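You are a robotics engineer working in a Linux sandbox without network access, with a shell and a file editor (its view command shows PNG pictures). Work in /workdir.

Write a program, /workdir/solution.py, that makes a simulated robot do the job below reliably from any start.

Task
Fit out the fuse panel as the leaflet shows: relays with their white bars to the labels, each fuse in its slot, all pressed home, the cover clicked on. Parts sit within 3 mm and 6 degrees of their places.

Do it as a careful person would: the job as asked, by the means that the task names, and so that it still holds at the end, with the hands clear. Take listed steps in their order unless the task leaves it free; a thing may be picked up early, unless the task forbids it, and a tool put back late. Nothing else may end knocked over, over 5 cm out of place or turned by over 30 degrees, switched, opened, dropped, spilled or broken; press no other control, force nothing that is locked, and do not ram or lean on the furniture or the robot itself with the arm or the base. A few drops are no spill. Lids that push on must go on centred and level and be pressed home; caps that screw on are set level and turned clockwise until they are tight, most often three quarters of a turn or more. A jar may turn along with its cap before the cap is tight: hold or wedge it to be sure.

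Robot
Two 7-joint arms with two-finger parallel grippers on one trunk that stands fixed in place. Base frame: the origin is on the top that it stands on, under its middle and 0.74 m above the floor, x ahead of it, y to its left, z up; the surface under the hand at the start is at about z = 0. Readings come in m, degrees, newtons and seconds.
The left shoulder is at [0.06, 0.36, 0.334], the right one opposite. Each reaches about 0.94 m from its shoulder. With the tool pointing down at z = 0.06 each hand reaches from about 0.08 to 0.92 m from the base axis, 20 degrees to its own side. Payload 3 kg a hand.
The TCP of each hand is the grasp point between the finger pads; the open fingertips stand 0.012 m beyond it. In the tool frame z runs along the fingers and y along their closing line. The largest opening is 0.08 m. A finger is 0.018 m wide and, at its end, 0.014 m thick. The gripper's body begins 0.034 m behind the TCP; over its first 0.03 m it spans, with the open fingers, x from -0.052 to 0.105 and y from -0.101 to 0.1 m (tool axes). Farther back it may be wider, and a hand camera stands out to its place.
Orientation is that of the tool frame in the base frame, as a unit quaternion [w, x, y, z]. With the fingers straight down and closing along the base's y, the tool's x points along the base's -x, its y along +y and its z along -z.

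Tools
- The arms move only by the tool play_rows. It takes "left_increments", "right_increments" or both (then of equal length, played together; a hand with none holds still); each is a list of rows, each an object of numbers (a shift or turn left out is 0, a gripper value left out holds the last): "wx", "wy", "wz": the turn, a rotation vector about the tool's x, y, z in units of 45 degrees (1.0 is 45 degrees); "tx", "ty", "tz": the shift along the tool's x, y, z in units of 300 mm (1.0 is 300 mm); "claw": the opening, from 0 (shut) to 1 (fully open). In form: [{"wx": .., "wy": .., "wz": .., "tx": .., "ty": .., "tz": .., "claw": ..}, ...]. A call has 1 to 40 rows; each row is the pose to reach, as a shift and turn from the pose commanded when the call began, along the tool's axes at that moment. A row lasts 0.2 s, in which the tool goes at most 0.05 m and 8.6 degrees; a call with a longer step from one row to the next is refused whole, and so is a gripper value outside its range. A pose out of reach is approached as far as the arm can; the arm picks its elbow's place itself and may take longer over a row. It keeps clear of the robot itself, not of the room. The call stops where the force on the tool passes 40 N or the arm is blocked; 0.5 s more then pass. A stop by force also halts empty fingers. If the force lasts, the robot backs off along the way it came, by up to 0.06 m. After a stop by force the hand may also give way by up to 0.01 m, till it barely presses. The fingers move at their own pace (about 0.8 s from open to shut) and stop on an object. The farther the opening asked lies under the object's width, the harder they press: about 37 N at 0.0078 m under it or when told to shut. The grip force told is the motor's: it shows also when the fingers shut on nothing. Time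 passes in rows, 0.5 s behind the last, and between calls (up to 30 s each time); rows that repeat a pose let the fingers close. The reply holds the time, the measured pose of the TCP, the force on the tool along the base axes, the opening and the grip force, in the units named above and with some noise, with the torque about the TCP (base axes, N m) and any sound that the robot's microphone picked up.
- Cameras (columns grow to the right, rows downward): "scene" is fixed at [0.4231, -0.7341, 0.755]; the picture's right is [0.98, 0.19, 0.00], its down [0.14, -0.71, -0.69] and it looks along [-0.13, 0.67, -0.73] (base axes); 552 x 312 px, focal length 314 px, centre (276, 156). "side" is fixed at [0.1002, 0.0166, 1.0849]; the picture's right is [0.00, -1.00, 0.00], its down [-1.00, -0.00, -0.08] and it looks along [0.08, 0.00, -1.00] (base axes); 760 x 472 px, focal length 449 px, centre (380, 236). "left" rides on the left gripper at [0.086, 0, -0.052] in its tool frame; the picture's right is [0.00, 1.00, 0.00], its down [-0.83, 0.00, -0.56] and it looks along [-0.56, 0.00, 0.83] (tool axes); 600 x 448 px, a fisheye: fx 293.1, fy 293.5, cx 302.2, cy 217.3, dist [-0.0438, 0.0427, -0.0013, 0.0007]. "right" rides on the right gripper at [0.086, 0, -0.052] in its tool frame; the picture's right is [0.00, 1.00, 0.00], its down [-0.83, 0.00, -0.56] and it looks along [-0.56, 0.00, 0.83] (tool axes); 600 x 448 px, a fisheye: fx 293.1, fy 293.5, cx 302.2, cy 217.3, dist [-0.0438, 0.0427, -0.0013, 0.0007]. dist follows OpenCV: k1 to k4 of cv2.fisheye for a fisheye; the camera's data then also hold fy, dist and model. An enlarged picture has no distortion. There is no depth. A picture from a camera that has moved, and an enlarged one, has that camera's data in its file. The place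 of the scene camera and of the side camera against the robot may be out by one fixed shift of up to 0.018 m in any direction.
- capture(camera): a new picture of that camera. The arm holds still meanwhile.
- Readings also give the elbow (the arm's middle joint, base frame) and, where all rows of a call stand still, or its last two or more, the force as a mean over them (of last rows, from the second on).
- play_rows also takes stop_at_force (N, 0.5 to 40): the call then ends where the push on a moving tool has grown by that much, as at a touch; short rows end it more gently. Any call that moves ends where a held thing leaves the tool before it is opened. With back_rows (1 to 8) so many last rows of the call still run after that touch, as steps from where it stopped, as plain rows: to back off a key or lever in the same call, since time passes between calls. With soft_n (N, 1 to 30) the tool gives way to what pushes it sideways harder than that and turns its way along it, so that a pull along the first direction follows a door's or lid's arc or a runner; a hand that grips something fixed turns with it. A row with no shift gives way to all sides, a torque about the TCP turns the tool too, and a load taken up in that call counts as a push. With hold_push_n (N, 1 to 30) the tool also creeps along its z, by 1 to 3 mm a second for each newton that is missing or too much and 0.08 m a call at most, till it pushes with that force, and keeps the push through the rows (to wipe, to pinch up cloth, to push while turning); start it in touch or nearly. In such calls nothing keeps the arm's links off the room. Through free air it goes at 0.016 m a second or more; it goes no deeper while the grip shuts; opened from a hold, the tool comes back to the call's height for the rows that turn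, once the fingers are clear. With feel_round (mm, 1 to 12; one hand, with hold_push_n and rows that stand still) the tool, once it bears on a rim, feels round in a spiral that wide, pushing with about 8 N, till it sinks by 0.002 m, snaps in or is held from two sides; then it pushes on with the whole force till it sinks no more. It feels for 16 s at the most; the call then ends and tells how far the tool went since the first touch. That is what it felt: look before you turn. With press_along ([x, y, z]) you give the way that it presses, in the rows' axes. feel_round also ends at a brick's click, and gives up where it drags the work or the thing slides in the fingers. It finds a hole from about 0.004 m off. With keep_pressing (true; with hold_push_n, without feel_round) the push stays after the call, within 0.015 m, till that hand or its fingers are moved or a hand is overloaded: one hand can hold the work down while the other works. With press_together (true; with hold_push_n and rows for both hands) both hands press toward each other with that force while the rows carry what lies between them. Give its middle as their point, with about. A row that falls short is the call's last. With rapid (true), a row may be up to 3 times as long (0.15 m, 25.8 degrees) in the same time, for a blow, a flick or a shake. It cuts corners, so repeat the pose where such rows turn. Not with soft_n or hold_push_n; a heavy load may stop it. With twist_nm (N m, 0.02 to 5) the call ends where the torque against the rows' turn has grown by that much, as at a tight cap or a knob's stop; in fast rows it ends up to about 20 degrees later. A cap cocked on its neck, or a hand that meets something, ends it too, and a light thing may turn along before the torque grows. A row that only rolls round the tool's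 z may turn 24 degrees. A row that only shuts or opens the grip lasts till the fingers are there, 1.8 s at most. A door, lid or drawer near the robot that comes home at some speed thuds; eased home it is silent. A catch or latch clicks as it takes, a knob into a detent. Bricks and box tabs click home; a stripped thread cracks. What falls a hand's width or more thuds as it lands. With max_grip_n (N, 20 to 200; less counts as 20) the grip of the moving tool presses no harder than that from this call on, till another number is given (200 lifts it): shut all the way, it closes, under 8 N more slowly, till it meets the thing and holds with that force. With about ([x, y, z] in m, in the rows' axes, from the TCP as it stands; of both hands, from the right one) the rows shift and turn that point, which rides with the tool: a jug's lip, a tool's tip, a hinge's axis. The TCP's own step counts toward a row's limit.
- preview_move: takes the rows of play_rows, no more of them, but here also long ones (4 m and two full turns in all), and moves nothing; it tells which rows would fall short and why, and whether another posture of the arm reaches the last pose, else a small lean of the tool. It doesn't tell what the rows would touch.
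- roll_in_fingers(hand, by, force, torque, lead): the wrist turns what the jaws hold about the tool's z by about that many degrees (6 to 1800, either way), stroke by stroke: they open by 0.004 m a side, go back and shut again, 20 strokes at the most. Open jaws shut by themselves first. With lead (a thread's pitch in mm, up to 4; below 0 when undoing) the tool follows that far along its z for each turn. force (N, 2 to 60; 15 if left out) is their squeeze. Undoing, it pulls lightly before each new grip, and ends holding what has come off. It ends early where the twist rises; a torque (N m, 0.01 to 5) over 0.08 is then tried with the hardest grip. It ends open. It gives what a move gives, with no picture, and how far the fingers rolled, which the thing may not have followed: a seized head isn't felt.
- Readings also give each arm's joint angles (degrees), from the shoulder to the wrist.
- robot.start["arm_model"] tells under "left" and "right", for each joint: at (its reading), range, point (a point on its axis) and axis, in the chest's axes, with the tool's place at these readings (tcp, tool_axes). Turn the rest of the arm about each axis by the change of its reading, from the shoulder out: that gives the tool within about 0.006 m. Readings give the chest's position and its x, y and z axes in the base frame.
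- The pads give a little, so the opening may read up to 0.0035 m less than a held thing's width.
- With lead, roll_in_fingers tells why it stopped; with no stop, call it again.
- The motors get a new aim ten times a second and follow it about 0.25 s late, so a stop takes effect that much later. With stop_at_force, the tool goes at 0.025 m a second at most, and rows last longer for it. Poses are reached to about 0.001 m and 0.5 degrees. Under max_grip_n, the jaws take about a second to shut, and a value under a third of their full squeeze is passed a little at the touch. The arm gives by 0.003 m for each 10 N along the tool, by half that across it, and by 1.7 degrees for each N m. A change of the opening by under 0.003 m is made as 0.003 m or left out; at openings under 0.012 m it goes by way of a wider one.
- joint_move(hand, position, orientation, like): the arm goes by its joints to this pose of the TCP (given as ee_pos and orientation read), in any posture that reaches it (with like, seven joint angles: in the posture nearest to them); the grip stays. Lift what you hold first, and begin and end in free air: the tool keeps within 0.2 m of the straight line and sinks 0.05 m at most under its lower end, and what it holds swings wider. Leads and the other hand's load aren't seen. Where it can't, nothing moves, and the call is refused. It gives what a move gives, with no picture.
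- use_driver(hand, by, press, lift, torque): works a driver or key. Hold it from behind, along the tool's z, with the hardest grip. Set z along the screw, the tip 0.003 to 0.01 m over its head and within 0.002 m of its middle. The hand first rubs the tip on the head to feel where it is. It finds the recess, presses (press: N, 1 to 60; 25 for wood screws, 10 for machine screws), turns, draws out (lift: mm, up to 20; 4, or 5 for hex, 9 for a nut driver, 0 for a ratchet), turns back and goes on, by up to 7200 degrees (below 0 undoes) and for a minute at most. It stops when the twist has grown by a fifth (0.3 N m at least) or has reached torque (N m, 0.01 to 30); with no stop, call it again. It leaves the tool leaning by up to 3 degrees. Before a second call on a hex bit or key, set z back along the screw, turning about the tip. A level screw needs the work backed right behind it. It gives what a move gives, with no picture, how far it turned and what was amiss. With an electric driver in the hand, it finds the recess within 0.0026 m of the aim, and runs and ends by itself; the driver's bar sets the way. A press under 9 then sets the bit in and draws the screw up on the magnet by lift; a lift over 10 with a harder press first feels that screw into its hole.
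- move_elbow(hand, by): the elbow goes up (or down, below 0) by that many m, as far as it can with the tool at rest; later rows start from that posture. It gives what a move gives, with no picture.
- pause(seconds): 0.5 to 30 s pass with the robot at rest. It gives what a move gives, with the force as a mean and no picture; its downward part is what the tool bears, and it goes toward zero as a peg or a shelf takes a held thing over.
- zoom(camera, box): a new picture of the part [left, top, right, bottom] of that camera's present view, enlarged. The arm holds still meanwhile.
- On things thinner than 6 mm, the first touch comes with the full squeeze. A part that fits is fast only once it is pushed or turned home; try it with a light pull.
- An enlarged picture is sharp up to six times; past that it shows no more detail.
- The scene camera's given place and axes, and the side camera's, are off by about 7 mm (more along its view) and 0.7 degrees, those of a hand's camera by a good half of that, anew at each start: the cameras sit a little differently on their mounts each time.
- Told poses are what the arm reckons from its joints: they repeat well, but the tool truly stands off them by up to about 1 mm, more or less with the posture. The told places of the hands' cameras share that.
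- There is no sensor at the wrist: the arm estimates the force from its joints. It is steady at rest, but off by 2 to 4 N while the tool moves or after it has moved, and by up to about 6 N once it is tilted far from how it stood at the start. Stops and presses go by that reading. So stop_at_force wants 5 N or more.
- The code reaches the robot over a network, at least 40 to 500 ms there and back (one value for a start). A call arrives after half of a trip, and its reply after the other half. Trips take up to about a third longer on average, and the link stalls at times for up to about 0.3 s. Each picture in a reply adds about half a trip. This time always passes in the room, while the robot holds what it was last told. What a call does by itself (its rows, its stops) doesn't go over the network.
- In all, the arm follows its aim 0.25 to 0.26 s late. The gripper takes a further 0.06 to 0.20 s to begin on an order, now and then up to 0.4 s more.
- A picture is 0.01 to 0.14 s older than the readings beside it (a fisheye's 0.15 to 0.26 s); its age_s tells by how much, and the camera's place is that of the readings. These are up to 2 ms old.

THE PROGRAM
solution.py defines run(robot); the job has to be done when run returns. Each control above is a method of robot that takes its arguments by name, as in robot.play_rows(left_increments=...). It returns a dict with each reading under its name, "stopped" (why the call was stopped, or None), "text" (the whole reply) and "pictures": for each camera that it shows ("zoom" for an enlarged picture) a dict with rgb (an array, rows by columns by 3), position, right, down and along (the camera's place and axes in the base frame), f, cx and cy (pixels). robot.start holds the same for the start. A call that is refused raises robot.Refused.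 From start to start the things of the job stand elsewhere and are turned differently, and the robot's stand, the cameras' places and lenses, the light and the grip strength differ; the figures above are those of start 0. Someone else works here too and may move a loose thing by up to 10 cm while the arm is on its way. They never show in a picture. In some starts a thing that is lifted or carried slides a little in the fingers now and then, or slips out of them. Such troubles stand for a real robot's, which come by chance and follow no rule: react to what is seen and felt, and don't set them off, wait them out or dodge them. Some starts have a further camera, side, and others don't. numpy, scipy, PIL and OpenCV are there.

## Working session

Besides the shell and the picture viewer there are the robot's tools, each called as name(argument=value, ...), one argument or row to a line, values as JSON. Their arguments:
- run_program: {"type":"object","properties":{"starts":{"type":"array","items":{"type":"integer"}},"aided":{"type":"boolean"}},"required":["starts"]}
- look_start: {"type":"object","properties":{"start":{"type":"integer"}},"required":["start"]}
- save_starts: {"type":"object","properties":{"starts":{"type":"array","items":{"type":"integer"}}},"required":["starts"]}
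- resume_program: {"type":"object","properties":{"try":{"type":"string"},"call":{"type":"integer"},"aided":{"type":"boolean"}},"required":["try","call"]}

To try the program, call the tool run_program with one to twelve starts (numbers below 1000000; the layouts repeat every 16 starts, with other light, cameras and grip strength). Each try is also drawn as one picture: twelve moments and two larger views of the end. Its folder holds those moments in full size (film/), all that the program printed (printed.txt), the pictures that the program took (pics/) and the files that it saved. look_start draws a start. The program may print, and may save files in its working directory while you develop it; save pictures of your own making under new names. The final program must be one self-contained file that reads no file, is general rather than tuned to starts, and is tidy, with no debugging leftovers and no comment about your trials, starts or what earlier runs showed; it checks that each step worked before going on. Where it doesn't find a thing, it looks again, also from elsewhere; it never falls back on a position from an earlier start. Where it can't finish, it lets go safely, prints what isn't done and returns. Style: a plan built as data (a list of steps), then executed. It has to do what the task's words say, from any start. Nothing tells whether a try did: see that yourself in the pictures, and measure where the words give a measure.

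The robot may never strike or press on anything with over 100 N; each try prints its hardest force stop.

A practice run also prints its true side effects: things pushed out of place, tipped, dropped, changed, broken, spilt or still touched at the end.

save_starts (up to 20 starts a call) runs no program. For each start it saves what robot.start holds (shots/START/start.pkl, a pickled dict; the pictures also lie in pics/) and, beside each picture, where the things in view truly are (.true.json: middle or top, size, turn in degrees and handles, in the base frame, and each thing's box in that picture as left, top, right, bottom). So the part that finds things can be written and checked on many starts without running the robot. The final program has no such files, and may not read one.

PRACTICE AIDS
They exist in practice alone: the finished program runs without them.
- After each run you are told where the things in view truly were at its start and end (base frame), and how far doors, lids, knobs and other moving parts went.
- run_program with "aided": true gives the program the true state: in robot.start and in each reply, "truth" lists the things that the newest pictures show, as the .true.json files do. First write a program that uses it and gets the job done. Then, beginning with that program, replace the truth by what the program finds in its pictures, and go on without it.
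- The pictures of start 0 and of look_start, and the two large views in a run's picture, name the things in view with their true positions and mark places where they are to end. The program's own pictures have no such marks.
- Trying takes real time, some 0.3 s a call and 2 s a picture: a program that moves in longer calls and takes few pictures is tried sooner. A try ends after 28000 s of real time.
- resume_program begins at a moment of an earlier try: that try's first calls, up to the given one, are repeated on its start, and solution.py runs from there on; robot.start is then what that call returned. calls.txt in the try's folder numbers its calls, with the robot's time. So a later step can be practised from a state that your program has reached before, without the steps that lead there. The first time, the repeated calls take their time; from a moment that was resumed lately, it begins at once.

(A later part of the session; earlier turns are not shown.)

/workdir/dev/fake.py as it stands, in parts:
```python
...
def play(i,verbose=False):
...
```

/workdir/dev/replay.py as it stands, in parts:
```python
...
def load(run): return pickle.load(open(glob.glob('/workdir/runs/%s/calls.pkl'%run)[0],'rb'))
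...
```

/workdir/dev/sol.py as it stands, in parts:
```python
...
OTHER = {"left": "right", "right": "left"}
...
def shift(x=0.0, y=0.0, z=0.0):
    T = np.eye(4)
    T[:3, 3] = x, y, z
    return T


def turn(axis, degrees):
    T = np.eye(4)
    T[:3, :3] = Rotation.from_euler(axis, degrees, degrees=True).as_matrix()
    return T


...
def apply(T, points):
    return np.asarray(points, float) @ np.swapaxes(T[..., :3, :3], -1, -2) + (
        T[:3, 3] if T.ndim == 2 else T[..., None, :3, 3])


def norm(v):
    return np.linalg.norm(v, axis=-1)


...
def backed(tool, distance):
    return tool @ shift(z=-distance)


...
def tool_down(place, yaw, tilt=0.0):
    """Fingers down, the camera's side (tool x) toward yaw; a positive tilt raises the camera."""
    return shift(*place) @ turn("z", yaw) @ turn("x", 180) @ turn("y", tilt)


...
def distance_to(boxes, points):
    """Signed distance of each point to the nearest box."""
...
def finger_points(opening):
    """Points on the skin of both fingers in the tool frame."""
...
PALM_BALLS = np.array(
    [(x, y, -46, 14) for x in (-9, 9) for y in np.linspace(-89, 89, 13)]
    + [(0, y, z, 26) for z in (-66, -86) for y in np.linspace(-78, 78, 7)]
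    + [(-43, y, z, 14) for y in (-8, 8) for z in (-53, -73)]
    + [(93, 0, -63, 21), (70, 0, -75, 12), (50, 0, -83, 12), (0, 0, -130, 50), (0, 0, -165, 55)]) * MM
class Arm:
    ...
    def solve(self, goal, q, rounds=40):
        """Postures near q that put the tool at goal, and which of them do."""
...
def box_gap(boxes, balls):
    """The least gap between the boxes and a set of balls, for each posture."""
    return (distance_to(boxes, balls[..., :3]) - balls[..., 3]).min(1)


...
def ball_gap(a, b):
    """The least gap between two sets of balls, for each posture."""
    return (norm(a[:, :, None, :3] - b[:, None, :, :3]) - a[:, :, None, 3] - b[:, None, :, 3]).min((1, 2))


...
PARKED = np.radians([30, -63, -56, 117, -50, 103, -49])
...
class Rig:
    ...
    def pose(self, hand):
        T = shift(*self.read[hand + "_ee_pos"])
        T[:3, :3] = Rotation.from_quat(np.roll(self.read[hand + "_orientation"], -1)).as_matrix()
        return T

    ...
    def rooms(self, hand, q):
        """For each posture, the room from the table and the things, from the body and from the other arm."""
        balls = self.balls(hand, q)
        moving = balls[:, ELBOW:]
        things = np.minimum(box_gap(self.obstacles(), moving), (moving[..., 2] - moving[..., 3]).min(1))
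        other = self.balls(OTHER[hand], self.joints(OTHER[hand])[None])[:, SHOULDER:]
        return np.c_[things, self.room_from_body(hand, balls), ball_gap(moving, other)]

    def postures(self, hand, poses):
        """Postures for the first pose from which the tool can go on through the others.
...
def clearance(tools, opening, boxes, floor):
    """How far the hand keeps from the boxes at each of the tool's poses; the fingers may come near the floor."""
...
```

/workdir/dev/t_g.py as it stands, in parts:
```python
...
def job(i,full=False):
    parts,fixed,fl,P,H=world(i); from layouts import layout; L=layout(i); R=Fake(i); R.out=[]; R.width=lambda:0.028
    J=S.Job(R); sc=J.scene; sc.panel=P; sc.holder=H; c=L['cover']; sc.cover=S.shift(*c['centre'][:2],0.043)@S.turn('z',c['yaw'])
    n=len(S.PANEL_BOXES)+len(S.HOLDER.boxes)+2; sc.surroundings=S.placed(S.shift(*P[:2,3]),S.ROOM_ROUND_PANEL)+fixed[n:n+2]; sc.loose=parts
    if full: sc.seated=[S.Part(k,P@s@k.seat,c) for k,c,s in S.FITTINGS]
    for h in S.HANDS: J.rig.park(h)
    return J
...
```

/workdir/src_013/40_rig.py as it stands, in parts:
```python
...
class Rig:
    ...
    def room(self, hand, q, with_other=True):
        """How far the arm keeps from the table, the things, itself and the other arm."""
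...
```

View /workdir/v/a.png

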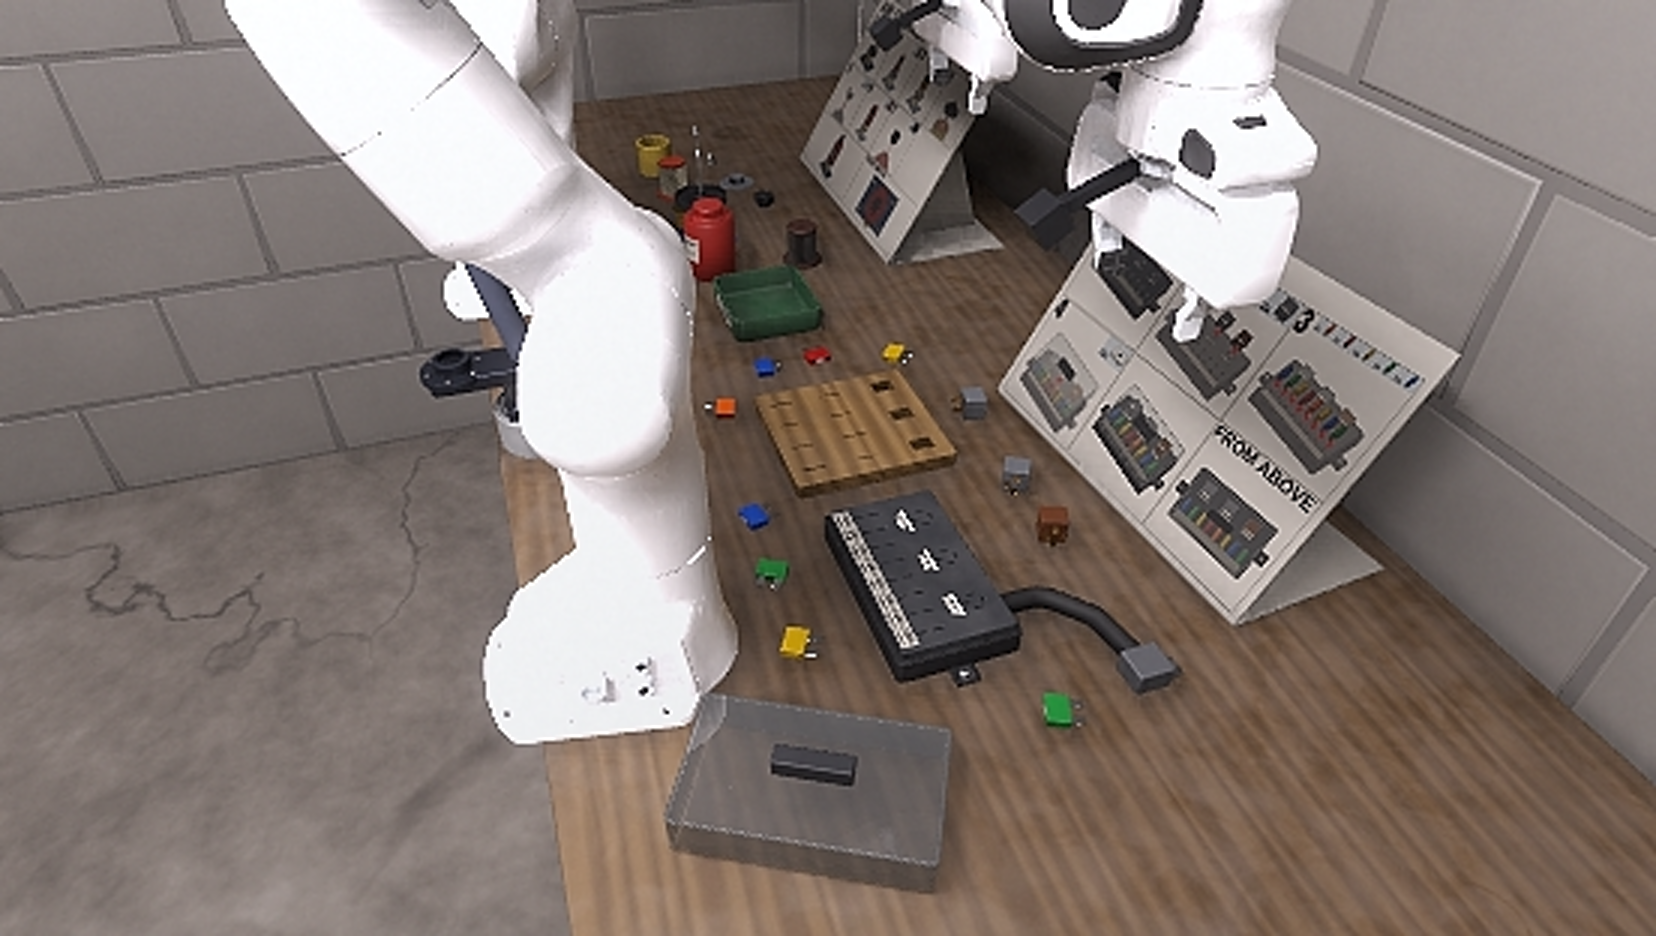

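```bash
cd /workdir/dev; sed -n 70,100p fake.py; cat t_g.py; cat > t_12.py <<'E'
import fake,world,numpy as np, sol as S
w=fake.world
def w2(i):
    r=w(i)
    for p in r[0]:
        if p.colour=='yellow' and p.pose[1,3]<-0.35: p.pose=S.shift(0.1,0.55)@p.pose
    return r
fake.world=w2
fake.play(12)
E
OMP_NUM_THREADS=1 timeout 550 python3 t_12.py
```

```text
        def drag(self,part,hand,tool,op,pull): self.scene.last=S.shift(*pull)@part.pose; S.Job._drag(self,part,hand,tool,op,pull)
        S.Job.drag=drag
    def identify(s,view,place,kinds,reach):
        T=s.last; k=kinds[0]; return S.Part(k,k.resting(T[:3,3],s.level_at(T[:3,3]),S.turn('z',S.heading(T[:3,2])-90)@k.rests[0]),None)
    S.Scene.identify=identify
    t0=time.time(); S.print=lambda *a:None
    try: S.run(R)
    except SystemExit: pass
    print(i,' '.join(out),'| calls',R.n,'jm',R.nj,'short',R.short,'%.0fs'%(time.time()-t0),flush=True)
    return J[0]
if __name__=='__main__':
    for i in eval(sys.argv[1]): play(i)
import sys,pickle,numpy as np; import sol as S
from world import world
from fake import Fake
S.DEBUG=lambda *a:None
def job(i,full=False):
    parts,fixed,fl,P,H=world(i); from layouts import layout; L=layout(i); R=Fake(i); R.out=[]; R.width=lambda:0.028
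    J=S.Job(R); sc=J.scene; sc.panel=P; sc.holder=H; c=L['cover']; sc.cover=S.shift(*c['centre'][:2],0.043)@S.turn('z',c['yaw'])
    n=len(S.PANEL_BOXES)+len(S.HOLDER.boxes)+2; sc.surroundings=S.placed(S.shift(*P[:2,3]),S.ROOM_ROUND_PANEL)+fixed[n:n+2]; sc.loose=parts
    if full: sc.seated=[S.Part(k,P@s@k.seat,c) for k,c,s in S.FITTINGS]
    for h in S.HANDS: J.rig.park(h)
    return J
if __name__=='__main__':
  for full in (False,True):
    J=job(12,full); p=[p for p in J.scene.loose if p.colour=='yellow' and p.pose[0,3]<0.25][0]; print(p.pose[:3,3])
    gs=S.grasps(p,J.scene.boxes(p),False); tried=[]
    for g in gs:
        if any(np.allclose(g.tool[:3,:3],o,atol=0.01) for o in tried): continue
        tried.append(g.tool[:3,:3]); out=[]
        for h in S.HANDS:
            o=J.rig.postures(h,[S.raised(g.tool,S.HOVER),g.tool])
            out.append((h,'%.1f'%o[0][0],J.rig.rooms(h,o[0][1]).round(3).tolist(),np.degrees(o[0][1][-1]).round().astype(int).tolist()) if o else None)
        if any(out) or len(tried)<15: print('%.2f yaw %.0f tilt %.0f'%(g.cost,S.heading(g.tool[:3,0]),np.degrees(np.arcsin(g.tool[2,0]))),out)
12 RDRAgL3.9(14cm,vs5.0o) RbrorR0.2 brorL2.2 grerR1.0 grerR0.4 RgrefL0.9 grefL1.5 blufL1.2 yelfL1.4 orafR2.0 redfR0.9 !!fit the yellow fuse: the yellow fuse can't be taken !!fit the yellow fuse: the yellow fuse can't be taken !!fit the yellow fuse: the yellow fuse can't be taken !!fit the yellow fuse: the yellow fuse can't be taken !!fit the yellow fuse: the yellow fuse can't be taken | calls 287 jm 91 short 0 136s
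```

```bash
cd /workdir/dev; sed -i 's/S.shift(0.1,0.55)/S.shift(0.0,0.5)/' t_12.py; (OMP_NUM_THREADS=1 timeout 550 python3 t_12.py > /tmp/f1.txt 2>&1 &); cat > t_12b.py <<'E'
from t_g import *
import itertools
MM=0.001
J=job(12); p=[p for p in J.scene.loose if p.colour=='yellow' and p.pose[0,3]<0.25][0]
J.scene.loose=[p]
if len(sys.argv)>1: J.scene.cover=None
boxes=J.scene.boxes(p); top=0.009; res=[]
tips=S.finger_points(0)
for lean,toward in [(0,0)]+list(itertools.product((10,20,30,40,50,60),range(0,360,20))):
    tools=[]
    for yaw in range(0,360,15):
        T=S.turn('z',toward)@S.turn('y',lean)@S.turn('z',-toward)@S.tool_down((0,0,0),yaw)
        P=S.apply(T,tips); low=P[P[:,2]<P[:,2].min()+0.5*MM].mean(0)
        tools.append(S.shift(*(np.r_[p.pose[:2,3],top]-low))@T)
    tools=np.array(tools); room=S.clearance(tools,0,boxes,0)
    for k in np.flatnonzero(room>1*MM):
        for h in S.HANDS:
            o=J.rig.postures(h,[S.backed(tools[k],0.06),tools[k]])
            if o: res.append((o[0][0],h,lean,toward,k*15,room[k]*1000,J.rig.rooms(h,o[0][1])[:,1].min()*1000,np.degrees(o[0][1][-1]).round().astype(int).tolist()))
res.sort(key=lambda r:r[0])
for r in res[:25]: print('%.1f %s lean %d toward %d yaw %d room %.0f body %.0f %s'%r)
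print(len(res))
E
OMP_NUM_THREADS=1 timeout 550 python3 t_12b.py; cat /tmp/f1.txt
```

```text
0
```

```bash
cd /workdir/dev; cat > t_12c.py <<'E'
from t_g import *
import itertools
MM=0.001
J=job(12); p=[p for p in J.scene.loose if p.colour=='yellow' and p.pose[0,3]<0.25][0]
J.scene.loose=[p]; rig=J.rig
boxes=J.scene.boxes(p); top=0.009; res=[]; n=0
tips=S.finger_points(0)
for lean,toward in [(0,0)]+list(itertools.product((10,20,30,40,50),range(0,360,30))):
    tools=[]
    for yaw in range(0,360,15):
        T=S.turn('z',toward)@S.turn('y',lean)@S.turn('z',-toward)@S.tool_down((0,0,0),yaw)
        P=S.apply(T,tips); low=P[P[:,2]<P[:,2].min()+0.5*MM].mean(0)
        tools.append(S.shift(*(np.r_[p.pose[:2,3],top]-low))@T)
    tools=np.array(tools); room=S.clearance(tools,0,boxes,0)
    for k in np.flatnonzero(room>0*MM):
        n+=1
        for h in S.HANDS:
            arm=rig.arm[h]; q,good=arm.solve(tools[k],arm.seeds,60); q=q[good]
            if len(q):
                balls=rig.balls(h,q); a=balls[:,S.ELBOW:]; sh=rig.balls(S.OTHER[h],S.PARKED[None])[:,:S.UPPER_ARM]
                g=np.c_[S.box_gap(S.ARM_FEET+S.ROBOT_POST,a),S.ball_gap(a,sh),S.ball_gap(balls[:,:S.UPPER_ARM+1],a[:,S.WRIST-S.ELBOW:])-0.025]
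                j=g.min(1).argmax(); res.append((g[j].min()*1000,h,lean,toward,k*15,room[k]*1000,(g[j]*1000).round().tolist(),np.degrees(q[j]).round().astype(int).tolist()))
res.sort(key=lambda r:-r[0]); print(n,len(res))
for h in S.HANDS:
    for r in [r for r in res if r[1]==h][:12]: print('%.0f %s lean %d toward %d yaw %d room %.0f %s %s'%r)
E
OMP_NUM_THREADS=1 timeout 550 python3 t_12c.py; cat /tmp/f1.txt; python3 -c "
import pickle;s=pickle.load(open('/workdir/shots/12/start.pkl','rb'));print(s['arm_model']['right']['range'], s['chest position'])"
```

```text
0 0
[[-164.0, 164.0], [-99.0, 99.0], [-164.0, 164.0], [6.0, 174.0], [-164.0, 164.0], [-33.0, 179.0], [-209.0, 119.0]] [0.0001, 0.0001, 0.3341]
```

```bash
cd /workdir/dev; cat /tmp/f1.txt; cat > t_12c.py <<'E'
from t_g import *
import itertools
MM=0.001
J=job(12); p=[p for p in J.scene.loose if p.colour=='yellow' and p.pose[0,3]<0.25][0]
rig=J.rig
boxes=J.scene.boxes(p); top=0.009; res=[]; n=0
tips=S.finger_points(0.08)
for side,roll,tilt in itertools.product((1,-1),(0,10,20,30,38),(-30,-15,0,15,30,45)):
    tools=[]
    for yaw in range(0,360,15):
        T=S.tool_down((0,0,0),yaw,tilt)@S.turn('x',side*roll)
        P=S.apply(T,tips[tips[:,1]*side>0]); low=P[P[:,2]<P[:,2].min()+0.5*MM].mean(0)
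        assert P[:,2].min()<S.apply(T,tips)[:,2].min()+1e-6
        tools.append(S.shift(*(np.r_[p.pose[:2,3],top]-low))@T)
    tools=np.array(tools); room=S.clearance(tools,0.08,boxes,0)
    for k in np.flatnonzero(room>1*MM):
        n+=1
        for h in S.HANDS:
            o=rig.postures(h,[S.backed(tools[k],0.09),tools[k]])
            if o: res.append((o[0][0],h,side,roll,tilt,k*15,room[k]*1000,rig.rooms(h,o[0][1])[:,1].min()*1000,np.degrees(o[0][1][-1]).round().astype(int).tolist()))
res.sort(key=lambda r:r[0]-min(r[6],10)/10); print(n,len(res))
for h in S.HANDS:
    for r in [r for r in res if r[1]==h][:14]: print('%.1f %s side %d roll %d tilt %d yaw %d room %.0f body %.0f %s'%r)
E
OMP_NUM_THREADS=1 timeout 550 python3 t_12c.py
```

```text
0 0
```

```bash
cd /workdir/dev; cat > t_12d.py <<'E'
from t_g import *
import itertools
MM=0.001
J=job(12); p=[p for p in J.scene.loose if p.colour=='yellow' and p.pose[0,3]<0.25][0]
print(p.pose[:3,3], J.scene.panel[:3,3])
tips=S.finger_points(0.08); boxes=J.scene.boxes(p); top=0.009
for side,roll,tilt,yaw in ((1,20,0,0),(-1,20,0,0),(1,30,0,0),(-1,30,0,0),(1,30,0,15),(-1,30,0,15),(1,30,0,-15),(-1,30,0,-15),(1,30,0,30),(-1,30,0,30),(1,30,0,-30),(-1,30,0,-30)):
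    T=S.tool_down((0,0,0),yaw,tilt)@S.turn('x',side*roll)
    P=S.apply(T,tips[tips[:,1]*side>0]); low=P[P[:,2]<P[:,2].min()+0.5*MM].mean(0)
    T=S.shift(*(np.r_[p.pose[:2,3],top]-low))@T
    m=S.apply(T,S.PALM_BALLS[:,:3]); r=S.PALM_BALLS[:,3]
    g=S.distance_to(boxes,m)-r; fg=S.norm(m[:,:2]-[0.06,-0.36])-r-0.102+np.maximum(m[:,2]-0.2,0)
    print(side,roll,tilt,yaw,T[:3,3].round(3),'palm %.0f'%(g.min()*1000),(S.PALM_BALLS[g.argmin()]*1000).round(),'floor %.0f'%((m[:,2]-r).min()*1000),'foot %.0f'%(fg.min()*1000),(S.PALM_BALLS[fg.argmin()]*1000).round(),'cl %.0f'%(S.clearance(T[None],0.08,boxes,0)[0]*1000))
E
OMP_NUM_THREADS=1 timeout 550 python3 t_12d.py
```

```text
[ 0.17750376 -0.40081977  0.0045    ] [ 0.31  -0.37   0.033]
1 20 0 0 [ 0.178 -0.354  0.039] palm -1 [-43.  -8. -53.  14.] floor 38 foot -41 [-43.  -8. -53.  14.] cl -41
-1 20 0 0 [ 0.178 -0.448  0.039] palm 1 [   0.    0. -165.   55.] floor 38 foot -35 [   0.    0. -165.   55.] cl -35
1 30 0 0 [ 0.178 -0.36   0.047] palm -1 [-43.  -8. -53.  14.] floor 28 foot -39 [-43.  -8. -53.  14.] cl -39
-1 30 0 0 [ 0.178 -0.442  0.047] palm 1 [   0.    0. -165.   55.] floor 28 foot -39 [   0.    0. -165.   55.] cl -39
1 30 0 15 [ 0.167 -0.361  0.047] palm -6 [-43.  -8. -53.  14.] floor 28 foot -39 [-43.  -8. -53.  14.] cl -39
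-1 30 0 15 [ 0.188 -0.441  0.047] palm -10 [   0.    0. -165.   55.] floor 28 foot -50 [   0.    0. -165.   55.] cl -50
1 30 0 -15 [ 0.188 -0.361  0.047] palm -0 [-43.   8. -73.  14.] floor 28 foot -35 [-43.   8. -53.  14.] cl -35
-1 30 0 -15 [ 0.167 -0.441  0.047] palm -0 [-43.  -8. -53.  14.] floor 28 foot -35 [-43.  -8. -73.  14.] cl -35
1 30 0 30 [ 0.157 -0.365  0.047] palm -8 [  0. -78. -66.  26.] floor 28 foot -45 [  0. -78. -66.  26.] cl -45
-1 30 0 30 [ 0.198 -0.436  0.047] palm -20 [   0.    0. -165.   55.] floor 28 foot -60 [   0.    0. -165.   55.] cl -60
1 30 0 -30 [ 0.198 -0.365  0.047] palm 2 [   0.    0. -165.   55.] floor 28 foot -34 [-43.   8. -73.  14.] cl -34
-1 30 0 -30 [ 0.157 -0.436  0.047] palm -3 [-43.   8. -53.  14.] floor 28 foot -37 [-43.   8. -53.  14.] cl -37
```

```bash
cd /workdir/dev; pgrep -af python; cat /tmp/f1.txt; OMP_NUM_THREADS=1 timeout 570 python3 t_12.py
```

```text
12 RDRAgL3.9(14cm,vs5.0o) RbrorR0.2 brorL2.2 grerR1.0 grerR0.4 RgrefL0.9 grefL1.5 blufL1.2 yelfL1.4 orafR2.0 redfR0.9 yelfR0.6 RgrefL0.3 grefR1.2 blufR0.3 coveR2.1@45 | calls 429 jm 145 short 0 67s
12 RDRAgL3.9(14cm,vs5.0o) RbrorR0.2 brorL2.2 grerR1.0 grerR0.4 RgrefL0.9 grefL1.5 blufL1.2 yelfL1.4 orafR2.0 redfR0.9 yelfR0.6 RgrefL0.3 grefR1.2 blufR0.3 coveR2.1@45 | calls 429 jm 145 short 0 66s
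```

```bash
cd /workdir/dev; for f in e_prev.py t_prev3.py e_y.py e_ref.py t_ref4.py; do echo "## $f"; cut -c1-260 $f | head -40; done; ls ../runs | grep -E "start12$"; ls -t ../runs | head -50 | tr '\n' ' '
```

```text
## e_prev.py
def DEBUG(*a): pass
def run(robot):
    import time,pickle
    job=Job(robot); rig=job.rig; job.draw_back()
    job.scene.surroundings=[box((570,900),(-900,900),(0,280)),box((0,900),(-900,900),(0,70))]
    rs=np.random.default_rng(int(abs(rig.read['left_ee_pos'][0])*1e4)); out=[]; t0=time.time()
    def park(h): rig.travel(h,[tool_down((0.27,0.76*SIDE[h],0.45),150*SIDE[h])],make_room=False)
    for h in HANDS:
        park(OTHER[h]); rig.travel(h,[tool_down((0.38,0.05*SIDE[h],0.2),180)],make_room=False); t0=time.time()
        print(rig.read['text'])
        while time.time()-t0<270:
            T=tool_down((rs.uniform(0.02,0.36),rs.uniform(-0.6,0.5)*SIDE[h],rs.choice([0.015,0.025,0.06,0.12])),rs.uniform(-180,180),rs.choice([0,0,0,15,-15,30,-30]))
            if distance_to(ROBOT_POST+ARM_FEET,T[:3,3])<0.03: continue
            u=untwist(inv(rig.aim[h])@T)/([0.3]*3+[np.pi/4]*3)
            try: r=robot.preview_move(**{h+'_increments':[dict(zip(("tx","ty","tz","wx","wy","wz"),u.tolist()))]})['text']
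            except robot.Refused as e: r='REFUSED '+str(e)
            out.append((h,T,r,rig.joints(h),rig.joints(OTHER[h])))
        pickle.dump(out,open('prev.pkl','wb'))
    print(len(out))
    for o in out[:12]: print(o[1][:3,3].round(2),o[2][:300])
## t_prev3.py
from replay import *
rows=pickle.load(open('prevr.pkl','rb'))
S.DEBUG=lambda *a:None
J=S.Job(Stub(pickle.load(open('/workdir/shots/0/start.pkl','rb')))); J.scene.surroundings=[]; rig=J.rig
rows=[x for x in rows if x[5][:,:5].min(1).max()<0.07]
ok=np.array([x[2] for x in rows]); rs=np.random.default_rng(0)
sub=[rs.permutation(len(x[4]))[:16] for x in rows]
for x,k in zip(rows,sub): k[0]=x[5][:,:5].min(1).argmax()
idx=np.concatenate([[i]*len(k) for i,k in enumerate(sub)]); C=np.vstack([x[5][k] for x,k in zip(rows,sub)])
B=np.vstack([rig.balls(x[0],x[4][k])[0]*[1,S.SIDE[x[0]],1,1] for x,k in zip(rows,sub)]).astype(np.float32); first=np.r_[0,np.flatnonzero(np.diff(idx))+1]
def err(room,p=False):
    best=np.maximum.reduceat(room,first); z=best/0.003
    if p: print('FP',((best>0)&~ok).sum(),'FN',((best<=0)&ok).sum(),'of',len(ok),[(t,int(((best>t)&~ok).sum()),int(((best<=t)&ok).sum())) for t in(0.005,0.01,0.015)])
    return np.where(ok,1/(1+np.exp(np.clip(z,-30,30))),1/(1+np.exp(np.clip(-z,-30,30)))).sum()
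from scipy.optimize import minimize
f=lambda m:(C[:,:5]-m).min(1)
m=minimize(lambda m:err(f(m)),[0.02,0.02,0,0,0],method='Powell').x; print(m.round(3)); err(f(m),True)
# capsule feet + group radii
H=B[:,S.WRIST:]; n=H.shape[1]
grp=np.r_[0,1,2,[3]*26,[4]*14,[5]*4,[6]*3,7,8,[9]*4]; assert len(grp)==n,(n,len(grp))
def capsule(P,x0,x1,z0,z1,y):
    a=np.array([x0,y,z0],np.float32); b=np.array([x1,y,z1],np.float32); t=np.clip((P-a)@(b-a)/((b-a)@(b-a)),0,1); return S.norm(P-a-t[...,None]*(b-a))
def g(v):
    r=H[...,3]+v[6:16][grp]
    feet=np.minimum.reduce([capsule(H[...,:3],0.06,0.06,0.1,0.33,y)-v[0]-r for y in(0.36,-0.36)]+[capsule(H[...,:3],0.06+v[3],0.06+v[4],v[2],v[2]+1e-4,y)-v[1]-r for y in(0.36,-0.36)]).min(1)
    return np.minimum.reduce([feet,C[:,2]-v[5],C[:,3]-v[16],C[:,4]-v[17]])
v=np.r_[0.08,0.1,0.05,-0.08,-0.02,m[2],np.zeros(10),m[3],m[4]]; e=err(g(v))
for it in range(900):
    w=v+rs.normal(0,0.006*rs.choice([0.3,1,2]),len(v))*(rs.random(len(v))<0.2); x=err(g(w))
    if x<e: v,e=w,x
print(v.round(3),e); err(g(v),True)
## e_y.py
Q=[('left', 0, ('yellow', 0, 0, -15, 4, np.float64(4.9), np.float64(-0.011)), [[0.96593, 0.0, -0.25882, 0.17216], [-0.0, -1.0, -0.0, -0.40082], [-0.25882, 0.0, -0.96593, 0.02286], [0.0, 0.0, 0.0, 1.0]]), ('right', 0, ('yellow', 0, 0, -15, 4, np.float64(4.0), n

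def DEBUG(*a): pass
def run(robot):
    import pickle
    job=Job(robot); rig=job.rig; job.draw_back(); out=[]
    job.scene.surroundings=[box((570,900),(-900,900),(0,280)),box((0,900),(-900,900),(0,70))]
    for h,T0 in (('right',tool_down((0.36,-0.45,0.15),0,-15)),('left',tool_down((0.3,-0.3,0.13),0,-15))):
        rig.park(OTHER[h]); rig.travel(h,[T0],make_room=False)
        for op in (0.08,0):
            rig.grip(h,op)
            for hh,o,a,T in Q:
                if hh==h and o==op: out.append((h,o,a,rig.preview(h,np.array(T))))
    pickle.dump(out,open('prev.pkl','wb'))
## e_ref.py
def DEBUG(*a): pass
def run(robot):
    job=Job(robot); rig=job.rig; job.draw_back()
    job.scene.surroundings=[box((570,900),(-900,900),(0,280)),box((0,900),(-900,900),(0,70))]
    f=lambda v:'('+' '.join('%d'%round(x) for x in v)+')'
    def go(h,q,like=True):
        q=np.radians(q); T=rig.arm[h].chain(q[None])[2][0]
        a=dict(hand=h,position=T[:3,3].tolist(),orientation=np.roll(Rotation.from_matrix(T[:3,:3]).as_quat(),1).tolist())
        if like: a['like']=np.degrees(q).tolist()
        try: r=rig.call('joint_move',**a); rig.aim[h]=rig.pose(h); print('  ok',like,h,f(np.degrees(q)),'->',f(r[h+'_joint angles']),r['stopped']); return True
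        except Trouble as e: print('  NO',like,h,f(np.degrees(q)),T[:3,3].round(2),str(e)[-40:]); return False
    def prev(h,q):
        T=rig.arm[h].chain(np.radians(q)[None])[2][0]; rows=rig.rows(h,T,0.03)
        r=robot.preview_move(**{h+'_increments':rows}); print('  preview',len(rows),r['text'][:600].replace('\n',' | ')); return T
    PARK=(-38,-40,2,151,1,69,-83)
    for h in HANDS: rig.park(h)
    for h,other,q0,q1 in [('right',(27,-64,-48,147,-42,88,-42),(-12,20,51,138,-30,32,70),(-27,48,65,134,-74,1,4)),
                    ('right',PARK,(-12,20,51,138,-30,32,70),(-49,41,82,155,-4,-2,-64)),
                    ('right',PARK,(11,6,30,128,-21,38,-19),(36,32,47,124,-38,39,3)),
                    ('left',(-61,-43,21,151,15,71,-95),(19,28,47,124,-32,41,-182),(53,43,24,90,-31,38,-148)),
                    ('left',(24,-62,-46,148,-40,86,-44),(6,22,72,133,-47,60,-109),(38,36,42,113,-35,44,-102))]:
        print('case',h,q0,q1)
        go(OTHER[h],other); go(h,q0)
        T=prev(h,q1)
        if not go(h,q1):
            for s in (0.25,0.5,0.75,0.9,1.0):
                if not go(h,np.array(q0)+s*(np.array(q1)-q0)): break
            T=prev(h,q1)
            r=rig.slide(h,T,0.03); print('  slide',r['stopped'],[l for l in r['text'].split('\n') if 'short' in l],f(r[h+'_joint angles']),r[h+'_ee_pos'],r[h+'_elbow'])
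            rig.look(OTHER[h]); robot.capture(camera='scene')
        rig.slide(h,raised(rig.aim[h],0.1)); 
        try: rig.park(h)
        except Trouble as e: print(e)
## t_ref4.py
import re,numpy as np, sol as S
from t_g import job
J=job(0); rig=J.rig
rows=[]
for l in open('/workdir/runs/020_start0/printed.txt'):
    m=re.match(r'\s+REF (\w+) (\[.*?\])',l)
    if m: rows.append(('REF',m.group(1),eval(m.group(2))))
    m=re.match(r'\s+jm \S+ (\w+) \[.*?\] \[.*?\] (\[.*?\])',l)
    if m: rows.append(('ok ',m.group(1),eval(m.group(2))))
seen=set()
for k,h,q in rows:
    if (k,h,tuple(q)) in seen or q[3]<150: continue
    seen.add((k,h,tuple(q)))
    b=rig.balls(h,np.radians([q])); arm=b[:,S.ELBOW:]
    d=S.distance_to(S.ARM_FEET,arm[0,:,:3])-arm[0,:,3]; p=S.distance_to(S.ROBOT_POST,arm[0,:,:3])-arm[0,:,3]
    own=S.norm(b[0,:S.UPPER_ARM+1,None,:3]-b[0,None,S.WRIST:,:3])-b[0,:S.UPPER_ARM+1,None,3]-b[0,None,S.WRIST:,3]
    T=rig.arm[h].chain(np.radians([q]))[2][0]
    print(k,h[0],np.array(q).astype(int),'feet %.3f(%d) post %.3f(%d) own %.3f%s low %.3f'%(d.min(),d.argmin()+S.ELBOW,p.min(),p.argmin()+S.ELBOW,own.min(),tuple(int(x) for x in np.unravel_index(own.argmin(),own.shape)),(arm[0,:,2]-arm[0,:,3]).min()),T[:3,3].r
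print(np.degrees(rig.arm['left'].low).round(),np.degrees(rig.arm['left'].high).round())
008_start12
022_start12
023_start12
026_start106 026_start85 026_start95 026_start86 026_start93 026_start89 026_start90 026_start81 026_start87 026_start83 025_start74 024_start74 024_start77 024_start71 024_start75 024_start78 024_start70 024_start64 024_start68 024_start72 024_start73 024_start67 024_start66 023_start12 022_start12 021_start58 021_start53 021_start49 021_start60 020_start0 019_start0 018_start2 018_start1 018_start3 018_start0 017_start33 016_start33 015_start36 014_start0 013_start33 013_start38 013_start34 013_start45 013_start35 013_start47 013_start44 013_start40 013_start48 013_start42 013_start36 
```

```bash
cd /workdir && ls && wc -l src/* && cat dev/build.py && cat dev/dbg.py
```

```text
dev
pics
runs
shots
solution.py
src
src_013
src_024
src_026
start0
v
    31 src/00_head.py
   122 src/10_geom.py
   121 src/20_robot.py
   196 src/30_see.py
   143 src/35_things.py
   129 src/37_chart.py
   268 src/40_rig.py
   113 src/45_grasp.py
   385 src/50_scene.py
   653 src/60_job.py
  2161 total
import glob,sys
def source(upto='99'): return ''.join(open(f).read() for f in sorted(glob.glob('/workdir/src/*.py')) if f.split('/')[-1][:2]<=upto)
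if __name__=='__main__':
    open('/workdir/dev/sol.py','w').write(source())
    if len(sys.argv)>1: open('/workdir/solution.py','w').write(source()+('' if sys.argv[1]=='final' else '\n'+open(sys.argv[1]).read()))
import pickle as _pickle, time as _time, traceback as _tb, re as _re
_LOG=[]; _JOB=[None]; _T0=_time.time(); _OUT=open('log.txt','w'); _CALLS=[]; _SNAP=[]; _LIMIT=5000
class _Late(BaseException): pass
def _fmt(x):
    if isinstance(x,np.ndarray):
        if x.shape==(6,): return '['+' '.join('%.2f'%v for v in x*np.repeat([1000,57.3],3))+']'
        if x.ndim==1: return '['+' '.join('%.2f'%v for v in (x*1000 if np.abs(x).max()<0.03 else x))+']'
    if isinstance(x,(tuple,list)): return '('+', '.join(_fmt(v) for v in x)+')'
    if isinstance(x,(float,np.floating)): return '%.4g'%x
    return str(x)
def DEBUG(tag,view,info,thing=None,pose=None,blockers=()):
    if tag=='step': _JOB[0]=thing
    J=_JOB[0]; t=J.rig.read.get('t',0) if J else 0
    _OUT.write('%6.1f c%d %s%s %s\n'%(t,len(_CALLS),'#%d '%len(_LOG) if view is not None else '',tag,_fmt(info))); _OUT.flush()
    if tag in('trouble','step'):
        sc=J.scene; P=lambda ps:[(p.kind.name,p.colour,p.pose,dict(p.setbacks),p.home) for p in ps]
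        _SNAP.append(dict(info=info,call=len(_CALLS),read={k:v for k,v in J.rig.read.items() if k!='pictures'},aim=dict(J.rig.aim),fix=dict(J.rig.camera_fix),panel=sc.panel,holder=sc.holder,cover=sc.cover,
            lost_at=sc.lost_at,unreached=dict((h,list(v)) for h,v in J.rig.unreached.items()),surroundings=sc.surroundings,clutter=sc.clutter,loose=P(sc.loose),seated=P(sc.seated),hold=J.hold and (J.hold.hand,J.hold.part and P([J.hold.part])[0],J.hold.pose,J.hold.way)))
    if view is not None:
        shape=getattr(thing,'shape',thing); im=view.rgb.copy()
        if shape is not None:
            for p in shape.outline(view,pose,blockers)[1]: cv2.circle(im,(int(round(p[0]*16)),int(round(p[1]*16))),20,(0,255,0),-1,cv2.LINE_AA,4)
        cv2.imwrite('d%03d_%s.jpg'%(len(_LOG),tag),im[...,::-1],[cv2.IMWRITE_JPEG_QUALITY,80])
        data={k:v for k,v in view.data.items() if k!='rgb'}
        _LOG.append(dict(tag=tag,data=data,png=cv2.imencode('.jpg',view.rgb,[cv2.IMWRITE_JPEG_QUALITY,97,cv2.IMWRITE_JPEG_SAMPLING_FACTOR,cv2.IMWRITE_JPEG_SAMPLING_FACTOR_444])[1],camera=view.camera,tool=view.tool,hand=view.hand,hand_boxes=view.hand_boxes,kind=getattr(thing,'name',None),pose=pose,blockers=list(blockers),info=_fmt(info)))
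_call=Rig.call
def _logged(self,name,**a):
    if _time.time()-_T0>_LIMIT: raise _Late
    try: r=_call(self,name,**a)
    except Trouble as e: DEBUG('refused',None,str(e)[:300]); raise
    _CALLS.append((name,{k:v for k,v in a.items() if not k.endswith('increments')},r['text']))
    for line in r['text'].split('\n'):
        if line.startswith('heard') or 'short' in line or line.startswith('stopped') and 'as was asked' not in line: DEBUG('  '+name,None,line[:220])
    if name=='joint_move':
        d=np.abs(np.array(r[a['hand']+'_joint angles'])-a['like']).max()
        if d>12: DEBUG('  posture',None,(a['hand'],np.round(a['like']).tolist(),r[a['hand']+'_joint angles']))
    return r
Rig.call=_logged
_ov=Scene.overviews
def _overviews(self):
    vs=_ov(self)
    for v in vs: DEBUG('overview',v,v.hand)
    return vs
Scene.overviews=_overviews
_run=run
def run(robot):
    try: _run(robot)
    except _Late: print('LATE')
    except Exception: _tb.print_exc(file=__import__('sys').stdout)
    finally:
        _pickle.dump(_LOG,open('log.pkl','wb')); _pickle.dump((_CALLS,_SNAP),open('calls.pkl','wb')); print('real',round(_time.time()-_T0))
```

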